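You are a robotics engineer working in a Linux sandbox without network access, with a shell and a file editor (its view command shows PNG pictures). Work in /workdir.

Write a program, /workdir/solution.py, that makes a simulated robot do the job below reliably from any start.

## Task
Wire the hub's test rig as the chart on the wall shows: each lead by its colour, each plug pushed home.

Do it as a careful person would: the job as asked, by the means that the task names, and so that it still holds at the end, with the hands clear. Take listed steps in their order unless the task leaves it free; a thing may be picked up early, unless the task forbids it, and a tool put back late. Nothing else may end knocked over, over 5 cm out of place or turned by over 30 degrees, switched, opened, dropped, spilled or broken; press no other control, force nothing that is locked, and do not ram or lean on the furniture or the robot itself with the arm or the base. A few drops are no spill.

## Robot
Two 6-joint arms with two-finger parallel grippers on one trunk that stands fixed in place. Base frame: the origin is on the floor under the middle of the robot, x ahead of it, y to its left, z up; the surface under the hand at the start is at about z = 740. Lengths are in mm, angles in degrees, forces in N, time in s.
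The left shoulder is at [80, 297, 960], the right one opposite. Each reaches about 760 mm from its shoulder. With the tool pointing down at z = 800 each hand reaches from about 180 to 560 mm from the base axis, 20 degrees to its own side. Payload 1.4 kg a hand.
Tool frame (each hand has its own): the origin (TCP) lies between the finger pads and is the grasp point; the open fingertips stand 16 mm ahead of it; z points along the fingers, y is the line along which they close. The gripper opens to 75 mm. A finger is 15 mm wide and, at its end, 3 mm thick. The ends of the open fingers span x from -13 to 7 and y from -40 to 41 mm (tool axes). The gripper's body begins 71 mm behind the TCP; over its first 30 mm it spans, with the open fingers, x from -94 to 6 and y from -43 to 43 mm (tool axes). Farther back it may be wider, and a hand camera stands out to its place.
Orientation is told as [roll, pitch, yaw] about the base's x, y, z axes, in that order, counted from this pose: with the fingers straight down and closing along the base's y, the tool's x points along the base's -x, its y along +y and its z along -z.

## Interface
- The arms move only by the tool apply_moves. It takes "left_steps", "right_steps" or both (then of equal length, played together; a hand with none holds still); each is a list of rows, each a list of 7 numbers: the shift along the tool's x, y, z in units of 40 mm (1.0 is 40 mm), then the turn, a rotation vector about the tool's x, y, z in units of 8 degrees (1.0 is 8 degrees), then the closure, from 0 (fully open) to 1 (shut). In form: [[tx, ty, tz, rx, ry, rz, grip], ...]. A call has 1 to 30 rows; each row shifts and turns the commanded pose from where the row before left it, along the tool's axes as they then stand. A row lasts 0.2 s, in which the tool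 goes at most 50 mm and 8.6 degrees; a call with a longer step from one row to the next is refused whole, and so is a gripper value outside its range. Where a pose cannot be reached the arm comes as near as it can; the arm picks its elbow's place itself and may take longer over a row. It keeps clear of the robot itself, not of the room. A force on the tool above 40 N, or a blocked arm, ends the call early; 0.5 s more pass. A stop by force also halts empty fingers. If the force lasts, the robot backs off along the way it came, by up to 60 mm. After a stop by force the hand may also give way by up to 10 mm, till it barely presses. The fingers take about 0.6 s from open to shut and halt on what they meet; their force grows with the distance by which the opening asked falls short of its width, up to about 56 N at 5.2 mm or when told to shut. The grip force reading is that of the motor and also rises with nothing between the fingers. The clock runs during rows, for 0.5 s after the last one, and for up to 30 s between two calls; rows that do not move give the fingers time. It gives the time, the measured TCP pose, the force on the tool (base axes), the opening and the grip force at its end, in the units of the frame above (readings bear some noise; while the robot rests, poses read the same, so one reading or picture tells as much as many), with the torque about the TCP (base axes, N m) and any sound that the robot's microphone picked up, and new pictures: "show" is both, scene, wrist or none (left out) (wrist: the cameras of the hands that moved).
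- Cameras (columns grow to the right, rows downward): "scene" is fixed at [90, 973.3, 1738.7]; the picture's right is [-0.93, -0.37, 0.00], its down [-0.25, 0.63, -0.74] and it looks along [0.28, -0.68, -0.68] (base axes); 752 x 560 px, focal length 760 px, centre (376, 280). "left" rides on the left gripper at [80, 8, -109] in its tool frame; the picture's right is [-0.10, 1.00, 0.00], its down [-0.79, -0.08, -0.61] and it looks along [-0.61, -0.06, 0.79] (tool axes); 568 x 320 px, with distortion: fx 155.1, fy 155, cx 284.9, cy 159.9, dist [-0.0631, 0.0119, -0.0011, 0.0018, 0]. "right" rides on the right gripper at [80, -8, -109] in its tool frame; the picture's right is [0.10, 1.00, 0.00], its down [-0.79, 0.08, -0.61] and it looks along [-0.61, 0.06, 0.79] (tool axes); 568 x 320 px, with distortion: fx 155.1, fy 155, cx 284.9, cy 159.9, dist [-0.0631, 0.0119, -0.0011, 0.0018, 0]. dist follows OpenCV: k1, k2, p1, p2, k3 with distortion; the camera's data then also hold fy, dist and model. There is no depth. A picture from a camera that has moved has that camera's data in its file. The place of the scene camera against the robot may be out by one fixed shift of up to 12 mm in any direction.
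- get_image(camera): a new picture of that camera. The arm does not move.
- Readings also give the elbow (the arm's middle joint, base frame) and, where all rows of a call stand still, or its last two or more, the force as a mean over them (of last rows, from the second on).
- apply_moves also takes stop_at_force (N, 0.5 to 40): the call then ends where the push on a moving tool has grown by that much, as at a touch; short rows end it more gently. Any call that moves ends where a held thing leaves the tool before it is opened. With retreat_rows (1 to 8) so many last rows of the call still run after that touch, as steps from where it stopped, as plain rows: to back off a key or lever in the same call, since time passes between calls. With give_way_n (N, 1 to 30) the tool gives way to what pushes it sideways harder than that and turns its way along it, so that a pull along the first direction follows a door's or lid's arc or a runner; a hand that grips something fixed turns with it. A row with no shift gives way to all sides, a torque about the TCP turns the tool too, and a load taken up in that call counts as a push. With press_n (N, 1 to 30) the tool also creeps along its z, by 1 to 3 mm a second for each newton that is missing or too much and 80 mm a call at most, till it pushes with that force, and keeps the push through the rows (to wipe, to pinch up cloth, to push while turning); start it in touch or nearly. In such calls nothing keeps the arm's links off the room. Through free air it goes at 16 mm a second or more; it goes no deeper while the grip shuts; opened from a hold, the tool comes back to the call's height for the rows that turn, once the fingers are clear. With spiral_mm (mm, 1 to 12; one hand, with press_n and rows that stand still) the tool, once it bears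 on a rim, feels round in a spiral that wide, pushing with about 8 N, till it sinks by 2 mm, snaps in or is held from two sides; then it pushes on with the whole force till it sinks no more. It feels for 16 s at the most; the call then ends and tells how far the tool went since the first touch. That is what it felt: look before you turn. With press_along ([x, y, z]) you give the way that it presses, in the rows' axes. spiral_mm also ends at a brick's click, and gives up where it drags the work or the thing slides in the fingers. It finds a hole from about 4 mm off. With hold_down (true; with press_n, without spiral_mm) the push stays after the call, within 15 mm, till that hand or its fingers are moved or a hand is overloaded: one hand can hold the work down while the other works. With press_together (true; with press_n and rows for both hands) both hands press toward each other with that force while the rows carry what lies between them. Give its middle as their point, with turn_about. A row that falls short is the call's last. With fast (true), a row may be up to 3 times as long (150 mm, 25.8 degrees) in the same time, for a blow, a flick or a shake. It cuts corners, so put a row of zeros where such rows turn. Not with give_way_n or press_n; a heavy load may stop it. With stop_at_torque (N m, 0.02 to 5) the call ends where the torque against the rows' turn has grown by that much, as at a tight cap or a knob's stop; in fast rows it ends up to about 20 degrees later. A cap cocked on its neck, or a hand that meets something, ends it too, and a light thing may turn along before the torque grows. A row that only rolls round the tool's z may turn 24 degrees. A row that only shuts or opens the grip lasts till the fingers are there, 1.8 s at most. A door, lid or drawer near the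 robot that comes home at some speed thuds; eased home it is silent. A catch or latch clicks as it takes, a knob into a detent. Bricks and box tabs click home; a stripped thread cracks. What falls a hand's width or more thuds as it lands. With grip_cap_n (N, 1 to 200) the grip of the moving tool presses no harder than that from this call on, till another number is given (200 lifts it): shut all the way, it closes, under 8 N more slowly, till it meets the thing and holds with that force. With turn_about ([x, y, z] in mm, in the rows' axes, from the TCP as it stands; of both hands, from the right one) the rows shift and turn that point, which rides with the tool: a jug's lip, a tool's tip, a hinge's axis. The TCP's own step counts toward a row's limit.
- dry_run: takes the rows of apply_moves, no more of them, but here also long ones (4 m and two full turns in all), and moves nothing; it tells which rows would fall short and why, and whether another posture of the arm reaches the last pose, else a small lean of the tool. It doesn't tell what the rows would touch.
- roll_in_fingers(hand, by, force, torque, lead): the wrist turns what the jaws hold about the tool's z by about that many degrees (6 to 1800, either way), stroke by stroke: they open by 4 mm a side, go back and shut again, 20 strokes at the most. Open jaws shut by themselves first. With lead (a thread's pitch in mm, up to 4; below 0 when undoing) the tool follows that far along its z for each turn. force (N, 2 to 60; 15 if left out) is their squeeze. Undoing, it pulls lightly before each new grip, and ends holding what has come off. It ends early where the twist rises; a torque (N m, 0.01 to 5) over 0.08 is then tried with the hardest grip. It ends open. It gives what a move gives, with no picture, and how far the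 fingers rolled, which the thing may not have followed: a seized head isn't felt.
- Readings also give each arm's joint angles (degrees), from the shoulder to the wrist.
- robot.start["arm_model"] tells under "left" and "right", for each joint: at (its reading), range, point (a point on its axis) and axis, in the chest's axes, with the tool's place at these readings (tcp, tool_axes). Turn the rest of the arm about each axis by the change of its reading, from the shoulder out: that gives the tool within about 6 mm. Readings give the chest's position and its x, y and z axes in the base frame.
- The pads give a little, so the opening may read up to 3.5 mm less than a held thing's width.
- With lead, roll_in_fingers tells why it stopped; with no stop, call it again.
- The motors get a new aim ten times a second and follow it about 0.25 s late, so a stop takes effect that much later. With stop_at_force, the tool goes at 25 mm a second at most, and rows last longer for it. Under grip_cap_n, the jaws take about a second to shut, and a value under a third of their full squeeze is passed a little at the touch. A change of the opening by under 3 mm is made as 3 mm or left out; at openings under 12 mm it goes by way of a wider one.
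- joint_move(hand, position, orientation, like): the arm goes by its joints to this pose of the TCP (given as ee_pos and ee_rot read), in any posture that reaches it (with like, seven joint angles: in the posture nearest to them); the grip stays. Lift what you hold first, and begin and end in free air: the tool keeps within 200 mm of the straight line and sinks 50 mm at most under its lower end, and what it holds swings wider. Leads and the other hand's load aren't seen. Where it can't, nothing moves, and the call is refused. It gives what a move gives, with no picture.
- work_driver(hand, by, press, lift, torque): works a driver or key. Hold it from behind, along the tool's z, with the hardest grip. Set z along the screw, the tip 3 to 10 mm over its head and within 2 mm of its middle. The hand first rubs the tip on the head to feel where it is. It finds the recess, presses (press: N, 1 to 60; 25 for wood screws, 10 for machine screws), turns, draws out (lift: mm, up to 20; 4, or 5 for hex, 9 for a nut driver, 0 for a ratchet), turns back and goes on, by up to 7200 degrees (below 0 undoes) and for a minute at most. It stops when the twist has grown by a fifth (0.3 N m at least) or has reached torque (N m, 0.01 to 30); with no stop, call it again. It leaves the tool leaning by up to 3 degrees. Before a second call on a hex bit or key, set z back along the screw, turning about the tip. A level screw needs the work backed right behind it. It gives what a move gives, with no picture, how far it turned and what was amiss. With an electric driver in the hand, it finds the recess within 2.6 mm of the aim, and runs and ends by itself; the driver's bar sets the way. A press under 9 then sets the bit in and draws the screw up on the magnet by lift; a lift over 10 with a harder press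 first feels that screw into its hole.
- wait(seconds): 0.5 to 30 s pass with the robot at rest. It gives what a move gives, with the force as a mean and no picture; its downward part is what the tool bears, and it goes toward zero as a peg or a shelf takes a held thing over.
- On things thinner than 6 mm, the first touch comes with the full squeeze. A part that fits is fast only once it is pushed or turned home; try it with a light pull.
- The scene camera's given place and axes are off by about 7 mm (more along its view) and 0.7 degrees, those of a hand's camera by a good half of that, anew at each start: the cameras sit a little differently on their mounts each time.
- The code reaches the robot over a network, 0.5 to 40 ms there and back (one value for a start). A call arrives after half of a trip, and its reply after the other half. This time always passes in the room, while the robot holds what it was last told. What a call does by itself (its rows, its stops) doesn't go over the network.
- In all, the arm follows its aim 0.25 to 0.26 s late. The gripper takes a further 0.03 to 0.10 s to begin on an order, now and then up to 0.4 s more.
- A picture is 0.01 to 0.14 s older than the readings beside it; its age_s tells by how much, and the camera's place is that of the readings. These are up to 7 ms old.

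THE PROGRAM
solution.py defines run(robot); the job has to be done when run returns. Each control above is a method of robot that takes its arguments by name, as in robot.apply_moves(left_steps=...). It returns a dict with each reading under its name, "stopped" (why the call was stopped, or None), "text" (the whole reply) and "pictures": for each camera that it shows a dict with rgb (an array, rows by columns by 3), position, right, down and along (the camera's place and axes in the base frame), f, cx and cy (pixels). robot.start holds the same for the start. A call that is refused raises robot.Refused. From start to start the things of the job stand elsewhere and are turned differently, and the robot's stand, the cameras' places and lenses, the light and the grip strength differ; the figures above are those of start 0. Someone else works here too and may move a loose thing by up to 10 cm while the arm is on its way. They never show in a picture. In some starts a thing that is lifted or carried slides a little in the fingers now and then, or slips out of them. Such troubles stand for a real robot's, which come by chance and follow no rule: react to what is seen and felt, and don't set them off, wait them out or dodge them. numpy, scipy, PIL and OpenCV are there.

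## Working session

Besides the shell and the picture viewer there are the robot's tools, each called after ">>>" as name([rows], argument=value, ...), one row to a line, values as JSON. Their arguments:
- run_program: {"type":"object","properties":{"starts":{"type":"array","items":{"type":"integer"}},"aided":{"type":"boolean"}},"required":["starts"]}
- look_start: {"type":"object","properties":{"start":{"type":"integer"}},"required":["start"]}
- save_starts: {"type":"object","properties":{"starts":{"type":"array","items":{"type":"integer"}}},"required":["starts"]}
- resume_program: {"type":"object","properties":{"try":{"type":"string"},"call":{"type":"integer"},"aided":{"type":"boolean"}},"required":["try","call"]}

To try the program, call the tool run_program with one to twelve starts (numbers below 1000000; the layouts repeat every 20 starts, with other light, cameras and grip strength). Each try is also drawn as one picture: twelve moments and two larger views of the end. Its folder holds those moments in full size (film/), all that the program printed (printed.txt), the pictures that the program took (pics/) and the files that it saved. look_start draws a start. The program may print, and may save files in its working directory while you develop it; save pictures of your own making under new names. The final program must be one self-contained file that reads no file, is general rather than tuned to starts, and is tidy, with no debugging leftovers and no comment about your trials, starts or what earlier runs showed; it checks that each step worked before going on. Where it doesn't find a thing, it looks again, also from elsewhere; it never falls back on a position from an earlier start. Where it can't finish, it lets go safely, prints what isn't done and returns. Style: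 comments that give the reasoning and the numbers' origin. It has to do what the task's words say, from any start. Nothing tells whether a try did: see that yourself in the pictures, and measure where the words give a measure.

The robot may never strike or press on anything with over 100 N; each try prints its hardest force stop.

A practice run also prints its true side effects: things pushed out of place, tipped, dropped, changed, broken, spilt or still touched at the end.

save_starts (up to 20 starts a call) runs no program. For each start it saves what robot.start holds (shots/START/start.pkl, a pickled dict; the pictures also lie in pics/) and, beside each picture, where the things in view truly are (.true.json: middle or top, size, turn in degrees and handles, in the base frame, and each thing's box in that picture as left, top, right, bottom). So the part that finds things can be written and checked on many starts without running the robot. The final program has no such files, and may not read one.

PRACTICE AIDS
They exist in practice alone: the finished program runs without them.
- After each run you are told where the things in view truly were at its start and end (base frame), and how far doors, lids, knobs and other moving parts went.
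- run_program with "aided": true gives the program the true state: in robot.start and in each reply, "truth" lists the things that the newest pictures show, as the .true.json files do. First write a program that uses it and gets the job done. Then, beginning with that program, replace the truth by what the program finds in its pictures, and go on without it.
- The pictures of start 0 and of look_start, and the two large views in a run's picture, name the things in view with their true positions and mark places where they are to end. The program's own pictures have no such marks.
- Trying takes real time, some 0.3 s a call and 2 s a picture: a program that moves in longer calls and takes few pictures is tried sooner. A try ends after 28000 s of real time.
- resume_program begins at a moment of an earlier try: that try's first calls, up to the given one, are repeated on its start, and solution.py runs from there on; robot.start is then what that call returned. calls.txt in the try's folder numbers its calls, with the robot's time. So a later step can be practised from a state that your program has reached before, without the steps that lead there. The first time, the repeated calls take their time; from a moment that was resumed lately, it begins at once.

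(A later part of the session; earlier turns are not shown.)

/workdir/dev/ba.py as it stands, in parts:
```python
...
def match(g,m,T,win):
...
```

>>> run_program(starts=[0,1,2,3,4,5,6,7,9,11,13,16], aided=true)

```text
start 0: the program ran to its end; ended at 846 s after 748 calls; force stops 0; side effects: none; picture: runs/018_start0/film.png
truly, at the start (base frame, mm): black test lead middle [289.0, 411.0, 743.0]; black round plug middle [388.0, 429.0, 745.0], turned -90.0 degrees; black round plug middle [377.0, 388.0, 745.0], turned -89.0 degrees; orange test lead middle [282.0, 359.0, 744.0]; orange network plug middle [377.0, 343.0, 746.0], turned -110.0 degrees; orange network plug middle [363.0, 305.0, 746.0], turned -113.0 degrees; grey test lead middle [278.0, 231.0, 742.0]; grey wide plug middle [388.0, 227.0, 744.0], turned -103.0 degrees; grey narrow plug middle [378.0, 188.0, 743.0], turned -103.0 degrees; white test lead middle [353.0, 138.0, 742.0]; white round plug middle [448.0, 129.0, 745.0], turned -107.0 degrees; white round plug middle [437.0, 91.0, 745.0], turned -107.0 degrees; green test lead middle [252.0, 79.0, 742.0]; green wide plug middle [362.0, 73.0, 744.0], turned -103.0 degrees; green narrow plug middle [352.0, 35.0, 743.0], turned -103.0 degrees; red test lead middle [314.0, -99.0, 743.0]
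truly, at the end (base frame, mm): black test lead middle [409.0, 317.0, 774.0]; black round plug middle [478.0, 341.0, 787.0], turned -91.0 degrees; black round plug middle [478.0, 241.0, 788.0], turned -91.0 degrees; orange test lead middle [349.0, 416.0, 746.0]; orange network plug middle [398.0, 335.0, 748.0], turned 26.0 degrees; orange network plug middle [367.0, 324.0, 746.0], turned 10.0 degrees; grey test lead middle [387.0, 293.0, 756.0]; grey wide plug middle [477.0, 306.0, 787.0], turned -92.0 degrees; grey narrow plug middle [425.0, 157.0, 743.0], turned -164.0 degrees; white test lead middle [387.0, 169.0, 767.0]; white round plug middle [478.0, 201.0, 788.0], turned -90.0 degrees; white round plug middle [478.0, 135.0, 788.0], turned -90.0 degrees; green test lead middle [371.0, -37.0, 755.0]; green wide plug middle [469.0, 44.0, 744.0], turned -72.0 degrees; green narrow plug middle [476.0, -96.0, 788.0], turned -90.0 degrees; red test lead middle [348.0, -43.0, 747.0]

start 1: the program ran to its end; ended at 834 s after 760 calls; force stops 1, the hardest at 40 N; side effects: none; picture: runs/018_start1/film.png
truly, at the start (base frame, mm): black test lead middle [274.0, 283.0, 742.0]; black round plug middle [370.0, 273.0, 745.0], turned -108.0 degrees; black round plug middle [358.0, 235.0, 745.0], turned -108.0 degrees; orange test lead middle [297.0, 204.0, 742.0]; orange network plug middle [384.0, 162.0, 746.0], turned -128.0 degrees; orange network plug middle [360.0, 130.0, 746.0], turned -128.0 degrees; grey test lead middle [384.0, 30.0, 742.0]; grey wide plug middle [473.0, 94.0, 744.0], turned -65.0 degrees; grey narrow plug middle [491.0, 58.0, 743.0], turned -66.0 degrees; white test lead middle [360.0, -29.0, 744.0];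 white round plug middle [455.0, -26.0, 745.0], turned -97.0 degrees; white round plug middle [451.0, -61.0, 745.0], turned -103.0 degrees; green test lead middle [318.0, -121.0, 742.0]; green wide plug middle [427.0, -100.0, 744.0], turned -84.0 degrees; green narrow plug middle [425.0, -139.0, 743.0], turned -89.0 degrees; red test lead middle [334.0, -180.0, 742.0]
truly, at the end (base frame, mm): black test lead middle [447.0, 151.0, 773.0]; black round plug middle [528.0, 191.0, 788.0], turned -90.0 degrees; black round plug middle [527.0, 92.0, 788.0], turned -93.0 degrees; orange test lead middle [438.0, 260.0, 767.0]; orange network plug middle [529.0, 287.0, 788.0], turned -90.0 degrees; orange network plug middle [529.0, 227.0, 788.0], turned -90.0 degrees; grey test lead middle [382.0, 76.0, 742.0]; grey wide plug middle [475.0, 146.0, 744.0], turned -67.0 degrees; grey narrow plug middle [494.0, 36.0, 743.0], turned -107.0 degrees; white test lead middle [440.0, 25.0, 763.0]; white round plug middle [527.0, 52.0, 788.0], turned -93.0 degrees; white round plug middle [528.0, -14.0, 788.0], turned -92.0 degrees; green test lead middle [426.0, -177.0, 763.0]; green wide plug middle [527.0, -106.0, 787.0], turned -88.0 degrees; green narrow plug middle [526.0, -246.0, 788.0], turned -90.0 degrees; red test lead middle [362.0, -75.0, 748.0]
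Not done: the red lead is not in hub 1.
Not done: the red lead is not in tester C.
Not done: the grey lead is not in computer USB.
Not done: the grey lead is not in hub HOST.

start 2: the program ran to its end; ended at 826 s after 929 calls; force stops 1, the hardest at 40 N; side effects: none; picture: runs/018_start2/film.png
truly, at the start (base frame, mm): black test lead middle [264.0, 164.0, 742.0]; black round plug middle [342.0, 221.0, 745.0], turned -66.0 degrees; black round plug middle [358.0, 185.0, 745.0], turned -66.0 degrees; orange test lead middle [363.0, 92.0, 742.0]; orange network plug middle [446.0, 144.0, 746.0], turned -70.0 degrees; orange network plug middle [460.0, 106.0, 746.0], turned -70.0 degrees; grey test lead middle [306.0, 20.0, 743.0]; grey wide plug middle [414.0, 41.0, 744.0], turned -89.0 degrees; grey narrow plug middle [413.0, 1.0, 744.0], turned -90.0 degrees; white test lead middle [384.0, 5.0, 742.0]; white round plug middle [480.0, 7.0, 745.0], turned -101.0 degrees; white round plug middle [473.0, -32.0, 745.0], turned -101.0 degrees; green test lead middle [359.0, -171.0, 742.0]; green wide plug middle [462.0, -125.0, 744.0], turned -75.0 degrees; green narrow plug middle [466.0, -166.0, 743.0], turned -74.0 degrees; red test lead middle [306.0, -232.0, 742.0]
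truly, at the end (base frame, mm): black test lead middle [439.0, 92.0, 766.0]; black round plug middle [528.0, 141.0, 788.0], turned -90.0 degrees; black round plug middle [528.0, 42.0, 788.0], turned -92.0 degrees; orange test lead middle [420.0, 219.0, 755.0]; orange network plug middle [529.0, 237.0, 788.0], turned -90.0 degrees; orange network plug middle [464.0, 117.0, 746.0], turned -139.0 degrees; grey test lead middle [306.0, 21.0, 743.0]; grey wide plug middle [414.0, 41.0, 744.0], turned -89.0 degrees; grey narrow plug middle [414.0, 1.0, 743.0], turned -93.0 degrees; white test lead middle [385.0, 3.0, 742.0]; white round plug middle [483.0, 6.0, 745.0], turned -98.0 degrees; white round plug middle [473.0, -32.0, 745.0], turned -101.0 degrees; green test lead middle [420.0, -219.0, 756.0]; green wide plug middle [485.0, -87.0, 746.0], turned -29.0 degrees; green narrow plug middle [526.0, -295.0, 788.0], turned -92.0 degrees; red test lead middle [326.0, -169.0, 742.0]
The right arm goes on from its measured pose: it found no way there; nothing moved

start 3: the program ran to its end; ended at 823 s after 817 calls; force stops 3, the hardest at 40 N; side effects: none; picture: runs/018_start3/film.png
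truly, at the start (base frame, mm): black test lead middle [372.0, 305.0, 742.0]; black round plug middle [464.0, 335.0, 745.0], turned -84.0 degrees; black round plug middle [468.0, 295.0, 745.0], turned -84.0 degrees; orange test lead middle [331.0, 177.0, 743.0]; orange network plug middle [423.0, 209.0, 746.0], turned -83.0 degrees; orange network plug middle [429.0, 170.0, 746.0], turned -83.0 degrees; grey test lead middle [303.0, 139.0, 743.0]; grey wide plug middle [405.0, 117.0, 744.0], turned -118.0 degrees; grey narrow plug middle [402.0, 85.0, 743.0], turned -108.0 degrees; white test lead middle [354.0, 6.0, 742.0]; white round plug middle [445.0, 36.0, 745.0], turned -84.0 degrees; white round plug middle [449.0, -4.0, 745.0], turned -84.0 degrees; green test lead middle [319.0, -51.0, 742.0]; green wide plug middle [427.0, -38.0, 744.0], turned -94.0 degrees; green narrow plug middle [427.0, -79.0, 743.0], turned -97.0 degrees; red test lead middle [314.0, -107.0, 742.0]
truly, at the end (base frame, mm): black test lead middle [496.0, 263.0, 774.0]; black round plug middle [522.0, 261.0, 745.0], turned -125.0 degrees; black round plug middle [527.0, 143.0, 787.0], turned -96.0 degrees; orange test lead middle [440.0, 299.0, 761.0]; orange network plug middle [529.0, 337.0, 787.0], turned -89.0 degrees; orange network plug middle [529.0, 276.0, 787.0], turned -87.0 degrees; grey test lead middle [489.0, 291.0, 779.0]; grey wide plug middle [527.0, 206.0, 788.0], turned -91.0 degrees; grey narrow plug middle [427.0, 208.0, 744.0], turned 154.0 degrees; white test lead middle [437.0, 69.0, 766.0]; white round plug middle [527.0, 101.0, 787.0], turned -90.0 degrees; white round plug middle [528.0, 36.0, 788.0], turned -92.0 degrees; green test lead middle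 [426.0, -122.0, 766.0]; green wide plug middle [528.0, -55.0, 788.0], turned -90.0 degrees; green narrow plug middle [526.0, -196.0, 788.0], turned -90.0 degrees; red test lead middle [441.0, -145.0, 770.0]
Not done: the black lead is not in computer 12 V.
Not done: the grey lead is not in hub HOST.

start 4: the program ran to its end; ended at 827 s after 801 calls; force stops 0; side effects: none; picture: runs/018_start4/film.png
truly, at the start (base frame, mm): black test lead middle [325.0, 337.0, 742.0]; black round plug middle [418.0, 361.0, 745.0], turned -88.0 degrees; black round plug middle [419.0, 321.0, 745.0], turned -88.0 degrees; orange test lead middle [273.0, 168.0, 744.0]; orange network plug middle [354.0, 223.0, 746.0], turned -65.0 degrees; orange network plug middle [369.0, 186.0, 746.0], turned -68.0 degrees; grey test lead middle [318.0, 139.0, 742.0]; grey wide plug middle [428.0, 136.0, 744.0], turned -102.0 degrees; grey narrow plug middle [418.0, 97.0, 743.0], turned -101.0 degrees; white test lead middle [336.0, 40.0, 742.0]; white round plug middle [432.0, 50.0, 745.0], turned -96.0 degrees; white round plug middle [427.0, 11.0, 745.0], turned -96.0 degrees; green test lead middle [332.0, -56.0, 742.0]; green wide plug middle [440.0, -31.0, 744.0], turned -88.0 degrees; green narrow plug middle [440.0, -71.0, 743.0], turned -88.0 degrees; red test lead middle [386.0, -162.0, 742.0]
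truly, at the end (base frame, mm): black test lead middle [458.0, 165.0, 785.0]; black round plug middle [526.0, 241.0, 789.0], turned -89.0 degrees; black round plug middle [527.0, 141.0, 787.0], turned -89.0 degrees; orange test lead middle [438.0, 301.0, 766.0]; orange network plug middle [529.0, 337.0, 788.0], turned -90.0 degrees; orange network plug middle [529.0, 277.0, 787.0], turned -90.0 degrees; grey test lead middle [422.0, 253.0, 754.0]; grey wide plug middle [525.0, 209.0, 785.0], turned -103.0 degrees; grey narrow plug middle [412.0, 130.0, 747.0], turned -172.0 degrees; white test lead middle [446.0, 97.0, 764.0]; white round plug middle [528.0, 101.0, 787.0], turned -90.0 degrees; white round plug middle [528.0, 35.0, 787.0], turned -90.0 degrees; green test lead middle [422.0, -117.0, 755.0]; green wide plug middle [521.0, -43.0, 744.0], turned -87.0 degrees; green narrow plug middle [526.0, -196.0, 786.0], turned -90.0 degrees; red test lead middle [424.0, -98.0, 752.0]

start 5: the program ran to its end; ended at 866 s after 798 calls; force stops 0; side effects: none; picture: runs/018_start5/film.png
truly, at the start (base frame, mm): black test lead middle [258.0, 302.0, 742.0]; black round plug middle [341.0, 351.0, 745.0], turned -72.0 degrees; black round plug middle [353.0, 313.0, 745.0], turned -72.0 degrees; orange test lead middle [388.0, 300.0, 754.0]; orange network plug middle [474.0, 270.0, 746.0], turned -125.0 degrees; orange network plug middle [451.0, 237.0, 746.0], turned -125.0 degrees; grey test lead middle [372.0, 209.0, 742.0]; grey wide plug middle [479.0, 186.0, 744.0], turned -113.0 degrees; grey narrow plug middle [463.0, 150.0, 743.0], turned -113.0 degrees; white test lead middle [335.0, 80.0, 742.0]; white round plug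 middle [429.0, 99.0, 745.0], turned -91.0 degrees; white round plug middle [429.0, 59.0, 745.0], turned -91.0 degrees; green test lead middle [342.0, -59.0, 743.0]; green wide plug middle [439.0, -2.0, 744.0], turned -68.0 degrees; green narrow plug middle [449.0, -44.0, 744.0], turned -68.0 degrees; red test lead middle [386.0, -98.0, 742.0]
truly, at the end (base frame, mm): black test lead middle [439.0, 247.0, 764.0]; black round plug middle [528.0, 291.0, 788.0], turned -90.0 degrees; black round plug middle [526.0, 192.0, 788.0], turned -93.0 degrees; orange test lead middle [518.0, 205.0, 759.0]; orange network plug middle [484.0, 256.0, 746.0], turned 28.0 degrees; orange network plug middle [497.0, 279.0, 746.0], turned 45.0 degrees; grey test lead middle [412.0, 105.0, 753.0]; grey wide plug middle [501.0, 184.0, 744.0], turned -71.0 degrees; grey narrow plug middle [526.0, 55.0, 787.0], turned -90.0 degrees; white test lead middle [439.0, 107.0, 766.0]; white round plug middle [528.0, 151.0, 788.0], turned -90.0 degrees; white round plug middle [528.0, 85.0, 787.0], turned -89.0 degrees; green test lead middle [467.0, -146.0, 763.0]; green wide plug middle [496.0, -4.0, 749.0], turned -83.0 degrees; green narrow plug middle [516.0, -141.0, 753.0], turned -20.0 degrees; red test lead middle [421.0, -164.0, 753.0]

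start 6: the program ran to its end; ended at 862 s after 827 calls; force stops 1, the hardest at 40 N; side effects: none; picture: runs/018_start6/film.png
truly, at the start (base frame, mm): black test lead middle [354.0, 292.0, 742.0]; black round plug middle [449.0, 305.0, 745.0], turned -95.0 degrees; black round plug middle [446.0, 265.0, 745.0], turned -95.0 degrees; orange test lead middle [329.0, 177.0, 742.0]; orange network plug middle [427.0, 183.0, 746.0], turned -99.0 degrees; orange network plug middle [421.0, 143.0, 746.0], turned -99.0 degrees; grey test lead middle [308.0, 78.0, 743.0]; grey wide plug middle [419.0, 97.0, 744.0], turned -93.0 degrees; grey narrow plug middle [412.0, 66.0, 744.0], turned -83.0 degrees; white test lead middle [390.0, 62.0, 742.0]; white round plug middle [488.0, 69.0, 745.0], turned -100.0 degrees; white round plug middle [479.0, 30.0, 745.0], turned -96.0 degrees; green test lead middle [327.0, -155.0, 742.0]; green wide plug middle [415.0, -87.0, 744.0], turned -62.0 degrees; green narrow plug middle [431.0, -123.0, 743.0], turned -66.0 degrees; red test lead middle [386.0, -206.0, 742.0]
truly, at the end (base frame, mm): black test lead middle [449.0, 143.0, 792.0]; black round plug middle [528.0, 191.0, 787.0], turned -90.0 degrees; black round plug middle [527.0, 90.0, 788.0], turned -88.0 degrees; orange test lead middle [442.0, 236.0, 770.0]; orange network plug middle [530.0, 287.0, 788.0], turned -90.0 degrees; orange network plug middle [530.0, 227.0, 788.0], turned -90.0 degrees; grey test lead middle [434.0, 56.0, 765.0]; grey wide plug middle [527.0, 155.0, 788.0], turned -90.0 degrees; grey narrow plug middle [526.0, -45.0, 788.0], turned -90.0 degrees; white test lead middle [437.0, 21.0, 769.0]; white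 round plug middle [527.0, 52.0, 788.0], turned -92.0 degrees; white round plug middle [528.0, -14.0, 788.0], turned -92.0 degrees; green test lead middle [443.0, -210.0, 772.0]; green wide plug middle [527.0, -105.0, 788.0], turned -90.0 degrees; green narrow plug middle [526.0, -246.0, 788.0], turned -90.0 degrees; red test lead middle [420.0, -252.0, 754.0]
Not done: the red lead is not in hub 1.

start 7: the program ran to its end; ended at 840 s after 788 calls; force stops 2, the hardest at 40 N; side effects: none; picture: runs/018_start7/film.png
truly, at the start (base frame, mm): black test lead middle [291.0, 172.0, 743.0]; black round plug middle [364.0, 233.0, 745.0], turned -62.0 degrees; black round plug middle [384.0, 199.0, 745.0], turned -62.0 degrees; orange test lead middle [287.0, 135.0, 743.0]; orange network plug middle [388.0, 132.0, 746.0], turned -98.0 degrees; orange network plug middle [370.0, 95.0, 746.0], turned -101.0 degrees; grey test lead middle [318.0, 0.0, 745.0]; grey wide plug middle [417.0, 43.0, 744.0], turned -81.0 degrees; grey narrow plug middle [429.0, 5.0, 744.0], turned -80.0 degrees; white test lead middle [327.0, -18.0, 743.0]; white round plug middle [417.0, -45.0, 745.0], turned -119.0 degrees; white round plug middle [403.0, -79.0, 745.0], turned -116.0 degrees; green test lead middle [315.0, -133.0, 742.0]; green wide plug middle [425.0, -125.0, 744.0], turned -97.0 degrees; green narrow plug middle [419.0, -165.0, 743.0], turned -97.0 degrees; red test lead middle [390.0, -209.0, 742.0]
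truly, at the end (base frame, mm): black test lead middle [444.0, 93.0, 763.0]; black round plug middle [528.0, 141.0, 788.0], turned -90.0 degrees; black round plug middle [527.0, 41.0, 787.0], turned -89.0 degrees; orange test lead middle [421.0, 68.0, 743.0]; orange network plug middle [510.0, 113.0, 746.0], turned -50.0 degrees; orange network plug middle [502.0, 89.0, 746.0], turned -60.0 degrees; grey test lead middle [423.0, -36.0, 747.0]; grey wide plug middle [504.0, 37.0, 744.0], turned -50.0 degrees; grey narrow plug middle [474.0, 53.0, 744.0], turned -17.0 degrees; white test lead middle [457.0, -20.0, 761.0]; white round plug middle [528.0, 1.0, 788.0], turned -88.0 degrees; white round plug middle [528.0, -65.0, 788.0], turned -88.0 degrees; green test lead middle [426.0, -329.0, 776.0]; green wide plug middle [461.0, -197.0, 749.0], turned -3.0 degrees; green narrow plug middle [494.0, -336.0, 751.0], turned -84.0 degrees; red test lead middle [416.0, -296.0, 753.0]

start 9: the program ran to its end; ended at 824 s after 822 calls; force stops 0; side effects: none; picture: runs/018_start9/film.png
truly, at the start (base frame, mm): black test lead middle [360.0, 204.0, 742.0]; black round plug middle [423.0, 276.0, 745.0], turned -54.0 degrees; black round plug middle [447.0, 243.0, 745.0], turned -54.0 degrees; orange test lead middle [318.0, 98.0, 743.0]; orange network plug middle [399.0, 153.0, 746.0], turned -69.0 degrees; orange network plug middle [414.0, 117.0, 746.0], turned -67.0 degrees; grey test lead middle [344.0, 70.0, 743.0]; grey wide plug middle [455.0, 79.0, 744.0], turned -91.0 degrees; grey narrow plug middle [447.0, 40.0, 743.0], turned -94.0 degrees; white test lead middle [330.0, -46.0, 744.0]; white round plug middle [419.0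, -8.0, 745.0], turned -75.0 degrees; white round plug middle [425.0, -50.0, 746.0], turned -87.0 degrees; green test lead middle [381.0, -77.0, 742.0]; green wide plug middle [491.0, -95.0, 744.0], turned -110.0 degrees; green narrow plug middle [475.0, -132.0, 743.0], turned -110.0 degrees; red test lead middle [347.0, -205.0, 742.0]
truly, at the end (base frame, mm): black test lead middle [463.0, 186.0, 763.0]; black round plug middle [525.0, 192.0, 787.0], turned -93.0 degrees; black round plug middle [527.0, 92.0, 788.0], turned -93.0 degrees; orange test lead middle [399.0, 216.0, 745.0]; orange network plug middle [478.0, 268.0, 747.0], turned -60.0 degrees; orange network plug middle [487.0, 250.0, 749.0], turned -81.0 degrees; grey test lead middle [405.0, 153.0, 752.0]; grey wide plug middle [527.0, 155.0, 788.0], turned -90.0 degrees; grey narrow plug middle [452.0, 48.0, 743.0], turned -140.0 degrees; white test lead middle [437.0, 21.0, 766.0]; white round plug middle [528.0, 51.0, 787.0], turned -91.0 degrees; white round plug middle [528.0, -14.0, 788.0], turned -92.0 degrees; green test lead middle [410.0, -143.0, 756.0]; green wide plug middle [527.0, -105.0, 788.0], turned -90.0 degrees; green narrow plug middle [490.0, -234.0, 745.0], turned -118.0 degrees; red test lead middle [443.0, -195.0, 768.0]

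start 11: the program ran to its end; ended at 835 s after 799 calls; force stops 2, the hardest at 40 N; side effects: none; picture: runs/018_start11/film.png
truly, at the start (base frame, mm): black test lead middle [293.0, 185.0, 744.0]; black round plug middle [360.0, 253.0, 745.0], turned 141.0 degrees; black round plug middle [367.0, 235.0, 746.0], turned 117.0 degrees; orange test lead middle [271.0, 156.0, 743.0]; orange network plug middle [357.0, 184.0, 746.0], turned -89.0 degrees; orange network plug middle [373.0, 156.0, 746.0], turned -84.0 degrees; grey test lead middle [297.0, 80.0, 742.0]; grey wide plug middle [404.0, 106.0, 744.0], turned -87.0 degrees; grey narrow plug middle [405.0, 66.0, 743.0], turned -87.0 degrees; white test lead middle [322.0, 9.0, 742.0]; white round plug middle [418.0, 9.0, 745.0], turned -102.0 degrees; white round plug middle [409.0, -30.0, 745.0], turned -102.0 degrees; green test lead middle [250.0, -135.0, 743.0]; green wide plug middle [344.0, -77.0, 744.0], turned -69.0 degrees; green narrow plug middle [357.0, -114.0, 743.0], turned -69.0 degrees; red test lead middle [261.0, -150.0, 744.0]
truly, at the end (base frame, mm): black test lead middle [392.0, 125.0, 756.0]; black round plug middle [414.0, 227.0, 749.0], turned 154.0 degrees; black round plug middle [477.0, 91.0, 787.0], turned 90.0 degrees; orange test lead middle [359.0, 83.0, 745.0]; orange network plug middle [386.0, 176.0, 746.0], turned -24.0 degrees; orange network plug middle [404.0, 167.0, 746.0], turned -21.0 degrees; grey test lead middle [374.0, -1.0, 760.0]; grey wide plug middle [416.0, 113.0, 744.0], turned -38.0 degrees; grey narrow plug middle [476.0, -44.0, 788.0], turned -94.0 degrees; white test lead middle [431.0, 46.0, 802.0]; white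 round plug middle [366.0, 59.0, 749.0], turned 154.0 degrees; white round plug middle [477.0, -15.0, 788.0], turned -91.0 degrees; green test lead middle [383.0, -186.0, 763.0]; green wide plug middle [477.0, -105.0, 788.0], turned -90.0 degrees; green narrow plug middle [476.0, -246.0, 788.0], turned -90.0 degrees; red test lead middle [356.0, -212.0, 758.0]

start 13: the program ran to its end; ended at 829 s after 824 calls; force stops 0; side effects: none; picture: runs/018_start13/film.png
truly, at the start (base frame, mm): black test lead middle [311.0, 242.0, 746.0]; black round plug middle [346.0, 325.0, 745.0], turned 160.0 degrees; black round plug middle [386.0, 300.0, 745.0], turned 125.0 degrees; orange test lead middle [339.0, 246.0, 753.0]; orange network plug middle [432.0, 252.0, 747.0], turned -102.0 degrees; orange network plug middle [432.0, 217.0, 747.0], turned -25.0 degrees; grey test lead middle [313.0, 176.0, 743.0]; grey wide plug middle [420.0, 151.0, 744.0], turned -113.0 degrees; grey narrow plug middle [405.0, 115.0, 743.0], turned -114.0 degrees; white test lead middle [300.0, 22.0, 742.0]; white round plug middle [394.0, 40.0, 745.0], turned -91.0 degrees; white round plug middle [393.0, 0.0, 745.0], turned -91.0 degrees; green test lead middle [381.0, -99.0, 742.0]; green wide plug middle [469.0, -32.0, 744.0], turned -61.0 degrees; green narrow plug middle [486.0, -68.0, 743.0], turned -64.0 degrees; red test lead middle [379.0, -135.0, 743.0]
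truly, at the end (base frame, mm): black test lead middle [442.0, 200.0, 770.0]; black round plug middle [528.0, 241.0, 788.0], turned -91.0 degrees; black round plug middle [528.0, 141.0, 787.0], turned 90.0 degrees; orange test lead middle [413.0, 275.0, 761.0]; orange network plug middle [529.0, 337.0, 788.0], turned -90.0 degrees; orange network plug middle [464.0, 205.0, 749.0], turned -80.0 degrees; grey test lead middle [345.0, 150.0, 743.0]; grey wide plug middle [444.0, 189.0, 745.0], turned -125.0 degrees; grey narrow plug middle [407.0, 16.0, 743.0], turned -160.0 degrees; white test lead middle [451.0, 44.0, 778.0]; white round plug middle [527.0, 101.0, 787.0], turned -89.0 degrees; white round plug middle [528.0, 36.0, 787.0], turned -91.0 degrees; green test lead middle [436.0, -159.0, 763.0]; green wide plug middle [527.0, -55.0, 788.0], turned -90.0 degrees; green narrow plug middle [507.0, -208.0, 746.0], turned -103.0 degrees; red test lead middle [420.0, -190.0, 754.0]

start 16: the program ran to its end; ended at 862 s after 780 calls; force stops 1, the hardest at 40 N; side effects: none; picture: runs/018_start16/film.png
truly, at the start (base frame, mm): black test lead middle [256.0, 178.0, 742.0]; black round plug middle [349.0, 200.0, 745.0], turned -89.0 degrees; black round plug middle [350.0, 160.0, 745.0], turned -89.0 degrees; orange test lead middle [248.0, 51.0, 742.0]; orange network plug middle [345.0, 63.0, 746.0], turned -95.0 degrees; orange network plug middle [342.0, 24.0, 746.0], turned -95.0 degrees; grey test lead middle [316.0, -27.0, 743.0]; grey wide plug middle [413.0, 25.0, 744.0], turned -69.0 degrees; grey narrow plug middle [412.0, 16.0, 752.0], turned -55.0 degrees; white test lead middle [387.0, -49.0, 743.0];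 white round plug middle [486.0, -68.0, 745.0], turned -106.0 degrees; white round plug middle [461.0, -100.0, 745.0], turned -111.0 degrees; green test lead middle [301.0, -130.0, 742.0]; green wide plug middle [411.0, -132.0, 744.0], turned -102.0 degrees; green narrow plug middle [402.0, -171.0, 743.0], turned -102.0 degrees; red test lead middle [298.0, -292.0, 742.0]
truly, at the end (base frame, mm): black test lead middle [471.0, 113.0, 815.0]; black round plug middle [528.0, 141.0, 788.0], turned -90.0 degrees; black round plug middle [527.0, 41.0, 788.0], turned -92.0 degrees; orange test lead middle [437.0, 207.0, 768.0]; orange network plug middle [530.0, 237.0, 788.0], turned -90.0 degrees; orange network plug middle [530.0, 177.0, 788.0], turned -90.0 degrees; grey test lead middle [434.0, 5.0, 766.0]; grey wide plug middle [527.0, 105.0, 788.0], turned -90.0 degrees; grey narrow plug middle [526.0, -95.0, 788.0], turned -90.0 degrees; white test lead middle [437.0, -34.0, 768.0]; white round plug middle [528.0, 1.0, 788.0], turned -89.0 degrees; white round plug middle [528.0, -66.0, 788.0], turned -88.0 degrees; green test lead middle [426.0, -225.0, 766.0]; green wide plug middle [527.0, -155.0, 788.0], turned -90.0 degrees; green narrow plug middle [526.0, -296.0, 788.0], turned -91.0 degrees; red test lead middle [441.0, -249.0, 770.0]
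```

```bash
cd /workdir/dev && cat > story.py <<'E'
import sys,re
# story.py batch start... : one line for each step
for s in sys.argv[2:]:
    print('==',s); line=''
    for l in open(f'/workdir/runs/{sys.argv[1]}_start{s}/out.txt'):
        w=l.split()
        if len(w)<2: continue
        n,t=w[0],w[1]; r=l.split(None,2)[2].strip() if len(w)>2 else ''
        if t=='SIGHT':
            if line: print(line)
            m=re.match(r'(.*?) \(\(\[(.*?)\]',r); line=f"{n} {m[1].replace('computer','pc').replace('tester','t').replace(' ','')} ({','.join(str(round(float(x))) for x in m[2].split())})"
        elif t=='GRASP':
            m=re.findall(r'-?[\d.]+',r); line+=f" {r[0].upper()}"+('' if (m[0],m[1])==('-13.20','40.00') and 'False' in r else f"[{float(m[0]):.0f}/{float(m[1]):.0f}{'r' if 'True' in r else ''}]")+(f" c{float(m[2]):.1f}" if float(m[2])>.5 else '')
        elif t=='shut': line+=' HIGH' if 'False' in r else f" g{float(w[3]):.1f}"
        elif t=='touch': line+=' t'
        elif t=='probe': line+='p'
        elif t=='push': line+='P'+('!' if 'snap' in r else '')
        elif t=='DONE': line+=f" DONE@{float(w[-1]):.0f}"
        elif t=='FAILED': line+=f" FAIL(g{float(w[-1]):.1f})"
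        elif t=='ASIDE': line+=' aside'+('' if w[-1]=='0' else w[-1])
        elif t=='halt': line+=f" <{n} {r[:70]}>" if 'reach' not in r else f' <{n} reach>'
        elif t=='NO': line+=' NOGRASP'
        elif t=='NOT': line+=f' | {n} NOTFOUND {w[3]}'
        elif t=='AGAIN': line+=f' | {n} AGAIN {r}'
        elif t=='INSPECT':
            m=re.match(r'(.*?) \[(.*?)\] \[(.*?)\]',r); e=sorted(map(float,m[2].split()))[-2:]
            if e and sum(e)/len(e)>.72: line+=f' | {n} GONE {m[1]}'
        elif t=='CAP' or 'Traceback' in l: line+=' '+t
    print(line)
E
python story.py 018 0 1 2 3
```

```text
== 0
38 hub4 (-87,-573,-1) R g14.6 t t tpP! DONE@74
81 tB (-84,-614,-31) R g11.2 tpP! DONE@97
104 hub3 (-119,-680,-24) R g14.8 t tpP! DONE@128
135 tD (-147,-694,-85) R[-13/25] c1.4 g11.2 aside
148 tD (-95,-653,-59) R g11.2 tp tpP! DONE@176
179 tA (-125,-405,-13) R g11.1 tp tpP! DONE@215
212 hub2 (-117,-359,62) L g14.8 tpP! DONE@243
235 hub1 (-65,-477,9) L c0.7 g14.6 t FAIL(g14.6) aside
285 tC (-15,-464,6) R[-45/25] c1.3 g1.4
310 tC (-17,-464,10) R[-62/25] c1.8 g2.0
336 tC (-19,-462,13) R[-45/25] c3.0 g1.4 | 380 NOTFOUND red
384 supply5V (-29,-312,-17) L g8.7 t tpP! DONE@495
425 hub5V (-47,-350,-36) L g8.5 tpP! DONE@523
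454 supply12V (-101,-49,1) L g8.3 tpP! DONE@546
477 pc12V (-97,-3,50) L g8.3 tpP! DONE@571
502 pcUSB (-90,-214,-13) L g14.8 tpP! DONE@595
562 hubHOST (-90,-395,78) L[-13/25r] c1.0 HIGH
584 hubHOST (-22,-430,177) NOGRASP
589 networkLAN (-79,-149,-70) L c0.5 g11.1 aside-55
604 networkLAN (-91,-103,-20) L c1.1 HIGH
614 networkLAN (-85,-102,-18) L[-45/25] c1.3 g1.5
624 networkLAN (-87,-111,-24) L[-62/25] c2.1 g2.2 aside
651 networkLAN (-150,-43,121) L[-13/25r] c1.2 g2.4
671 pcLAN (-113,-108,-57) L c0.7 HIGH
681 networkLAN (-80,-110,-52) L[-45/25] c1.8 g1.9 | 706 GONE hub 2 | 714 AGAIN hub 4 False 0.00 | 720 AGAIN tester D False 0.00PP | 730 AGAIN hub 3 False 14.60 CAP | 747 GONE hub 4
== 1
38 hub4 (-69,-557,-13) R g14.7 tp tpP! DONE@66
68 tB (-79,-600,-43) R g11.1 tpP! DONE@90
90 hub3 (-107,-661,19) R g14.7 tpP! DONE@113
110 tD (-109,-687,-71) R g11.1 tpP! DONE@138
131 tA (-101,-425,2) R g11.1 t tpP! DONE@168
159 hub2 (-99,-381,48) R g14.7 tpP! DONE@191
180 hub1 (-83,-473,-6) R HIGH <187 reach> | 218 NOTFOUND red
222 supply5V (-73,-315,-8) L g8.4 tpP! DONE@253
246 hub5V (-78,-355,-47) L g8.2 tpP! DONE@282
275 supply12V (-170,-56,-19) L g8.2 tpP! DONE@306
302 pc12V (-164,-17,76) L g8.4 tpP! DONE@332
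331 hubHOST (-94,-247,28) R g7.3
350 hubHOST (-36,-225,22) R[-45/25] c2.0 g0.0
380 pcUSB (-56,-187,25) L g14.7 t t t t t t t FAIL(g14.7) aside
491 hubHOST (-33,-255,-18) R HIGH
501 hubHOST (-33,-255,-16) R[-45/25] c1.4 g0.6
513 pcUSB (-23,-236,177) NOGRASP
518 networkLAN (-148,-132,-38) L g12.8 t tpP! DONE@581
563 pcLAN (-162,-163,-35) L HIGH
573 pcLAN (-160,-168,-76) L[-45/25] c1.3 g1.9
583 pcLAN (-159,-169,-79) L[-62/25] c1.6 g0.8
593 pcLAN (-158,-169,-78) L c1.7 g12.6 t FAIL(g12.6) aside
619 pcLAN (-73,-73,-30) L g12.8 tpP! DONE@674P <663 right (stopped in row 13 (right hand): the arm was blocked; the comman>P | 665 AGAIN tester D False 11.10PP | 676 AGAIN supply 5 V False 8.40P <685 left (stopped in row 10 (left hand): the force on the tool passed its >P | 687 AGAIN hub 5 V False 8.60
696 tC (-112,-494,-74) R HIGH
706 tC (-106,-491,-64) R c1.5 HIGH
716 tC (-106,-490,-62) R[-45/25] c1.7 g1.7
726 tC (-103,-491,-64) R[-62/25] c2.2 HIGH
736 tC (-103,-489,-59) R c3.0 HIGH CAP
== 2
 <18 reach> <24 reach> <35 reach>
41 hub4 (-69,-543,3) R g14.9 tpP! DONE@60
64 tB (-67,-588,-35) R g11.0 tpP! DONE@80
84 hub3 (-63,-654,37) R g14.9 tpP! DONE@106
106 tD (-50,-680,-58) R g11.0 tp tp tpP! DONE@143 <141 reach>
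143 tA (-62,-399,16) R g11.3 t t t t tp t t FAIL(g11.0) aside
245 tA (-79,-527,-2) R c1.1 g11.3 t tp <268 right (heard: snap stopped in row 7 (right hand): the force on the too>P! DONE@262 <273 reach>
275 hub2 (-68,-357,43) R g14.9 <282 reach> <285 reach> <288 reach> <291 reach> <294 reach> <297 reach> <300 reach> t FAIL(g14.6) aside <308 reach> <311 reach>
313 hub2 (-85,-384,38) R g14.6 <320 reach> <323 reach> <326 reach> <329 reach> <332 reach> <335 reach> <338 reach> t <345 reach> <348 reach> <351 reach> t <358 reach> <361 reach> <364 reach> t FAIL(g14.6) aside <369 reach> <372 reach> <374 reach> <381 reach>
383 hub2 (-10,-385,32) R[-62/25] c1.6 g0.0 <392 reach>
394 hub2 (-9,-403,-174) NOGRASP
398 hub1 (-113,-473,-4) R g14.6 <405 reach> <408 reach> <411 reach> <414 reach> <417 reach> <420 reach> <423 reach> <426 reach> t FAIL(g14.6) aside <429 reach> <432 reach> <434 reach> <437 reach> <440 reach> <443 reach> <450 reach> <459 reach>
461 tC (-89,-360,4) R <462 reach> <465 reach> <468 reach> HIGH <471 reach> <474 reach> <477 reach> <480 reach> <487 reach> <496 reach>
498 hub1 (-90,-361,4) R <499 reach> <502 reach> <505 reach> HIGH <508 reach> <511 reach> <514 reach> <517 reach> <524 reach> <533 reach>
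535 hub1 (-90,-361,3) R[-45/25] c1.3 <536 reach> <539 reach> <542 reach> HIGH <545 reach> <548 reach> <551 reach> <554 reach> <561 reach> <570 reach>
572 tC (-89,-361,4) R[-45/25] c1.3 <573 reach> <576 reach> <579 reach> HIGH <582 reach> <585 reach> <588 reach> <591 reach> <598 reach> <607 reach>
609 hub1 (-90,-361,4) R c1.5 <610 reach> <613 reach> <616 reach> HIGH <619 reach> <622 reach> <631 reach>
633 tC (-89,-361,4) R c1.5 <634 reach> <637 reach> <640 reach> HIGH <643 reach> <646 reach>
648 hub5V (-54,-270,-9) R <649 reach> <652 reach> <655 reach> HIGH <658 reach> <661 reach>
663 hub5V (-55,-271,-9) R[-45/25] c1.3 <664 reach> <667 reach> <670 reach> HIGH <673 reach> <676 reach>
678 hub5V (-54,-270,-9) R c1.6 <679 reach> <682 reach> <685 reach> HIGH <688 reach> <691 reach>
693 hub5V (-54,-271,-11) R[-62/25] c1.8 <694 reach> <697 reach> <700 reach> HIGH <703 reach> <706 reach>
708 hub5V (-54,-271,-10) R[-45/25] c2.9 <709 reach> <712 reach> <715 reach> HIGH <718 reach> <721 reach>
723 hub5V (-55,-271,-12) R c3.0 <724 reach> <727 reach> <730 reach> HIGH <733 reach> <736 reach>
738 hub5V (-55,-271,-11) R[-62/25] c3.4 <739 reach> <742 reach> <745 reach> HIGH <748 reach>
753 supply12V (-171,-47,24) L g8.4 tpP! DONE@645
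783 pc12V (-196,-17,98) L[-13/25r] c1.0 g8.4 aside
796 pc12V (-129,-63,66) L g8.4 tpP! DONE@692
847 pcUSB (-112,-238,-5) L c1.1 g11.3
867 pcUSB (-114,-196,5) L c1.7 HIGH
887 pcUSB (-5,-350,-174) NOGRASP
892 networkLAN (-85,-89,22) L g12.7 tpP! DONE@805 CAP
== 3
38 hub4 (-139,-564,-4) R g14.7 tpP! DONE@58
62 tB (-145,-611,-69) R g11.2 tp tp tpP! DONE@97
100 hub3 (-44,-673,2) R c0.8 g14.7 tpP! DONE@125
129 tD (-62,-686,-63) R g11.2 tp tpP! DONE@155
158 tA (-99,-417,-6) R g11.2 tp tpP! DONE@186
187 hub2 (-99,-372,46) R g14.9 t tpP! DONE@220
235 hub1 (-104,-460,-19) R g14.7 t t tpP! DONE@266
287 tC (-115,-502,-37) R HIGH
297 tC (-113,-510,-49) R[-62/25] c1.6 g1.0
307 tC (-113,-512,-50) R c2.0 g11.2 t tpP! DONE@326
338 supply5V (-83,-300,6) L g8.3 tpP! DONE@352
361 hub5V (-78,-347,-46) L g8.6 tpP! DONE@378
386 supply12V (-60,-41,6) L g8.3 tpP! DONE@399
407 pc12V (-73,-5,59) L g8.6 tpP! DONE@426
433 pcUSB (-124,-227,-29) L g14.7 tpP! DONE@451
475 hubHOST (-5,-645,175) NOGRASP
480 networkLAN (-104,-128,-4) L g13.0 t t t t tpP! DONE@552
560 pcLAN (-68,-115,-56) L c1.2 g12.8 tpP! DONE@576 | 594 GONE computer 12 VP <603 right (stopped in row 12 (right hand): the arm was blocked; the comman>P | 605 AGAIN tester D False 11.20P <615 left (stopped in row 10 (left hand): the force on the tool passed its >P | 617 AGAIN hub 5 V False 8.60
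625 pc12V (-22,-95,-51) L[-62/25] c2.4 HIGH
645 pc12V (-6,-86,-33) L[-62/25] c3.6 HIGH | 683 NOTFOUND black
698 hubHOST (-1,-665,174) NOGRASPP <727 right (stopped in row 11 (right hand): the force on the tool passed it>P | 729 AGAIN tester D False 11.00P <738 right (stopped in row 12 (right hand): the arm was blocked; the comman>P | 740 AGAIN tester C False 11.20P <750 left (stopped in row 10 (left hand): the force on the tool passed its >P | 752 AGAIN supply 5 V False 8.50 | 784 NOTFOUND black
799 hubHOST (-1,-656,-177) NOGRASP CAP
```

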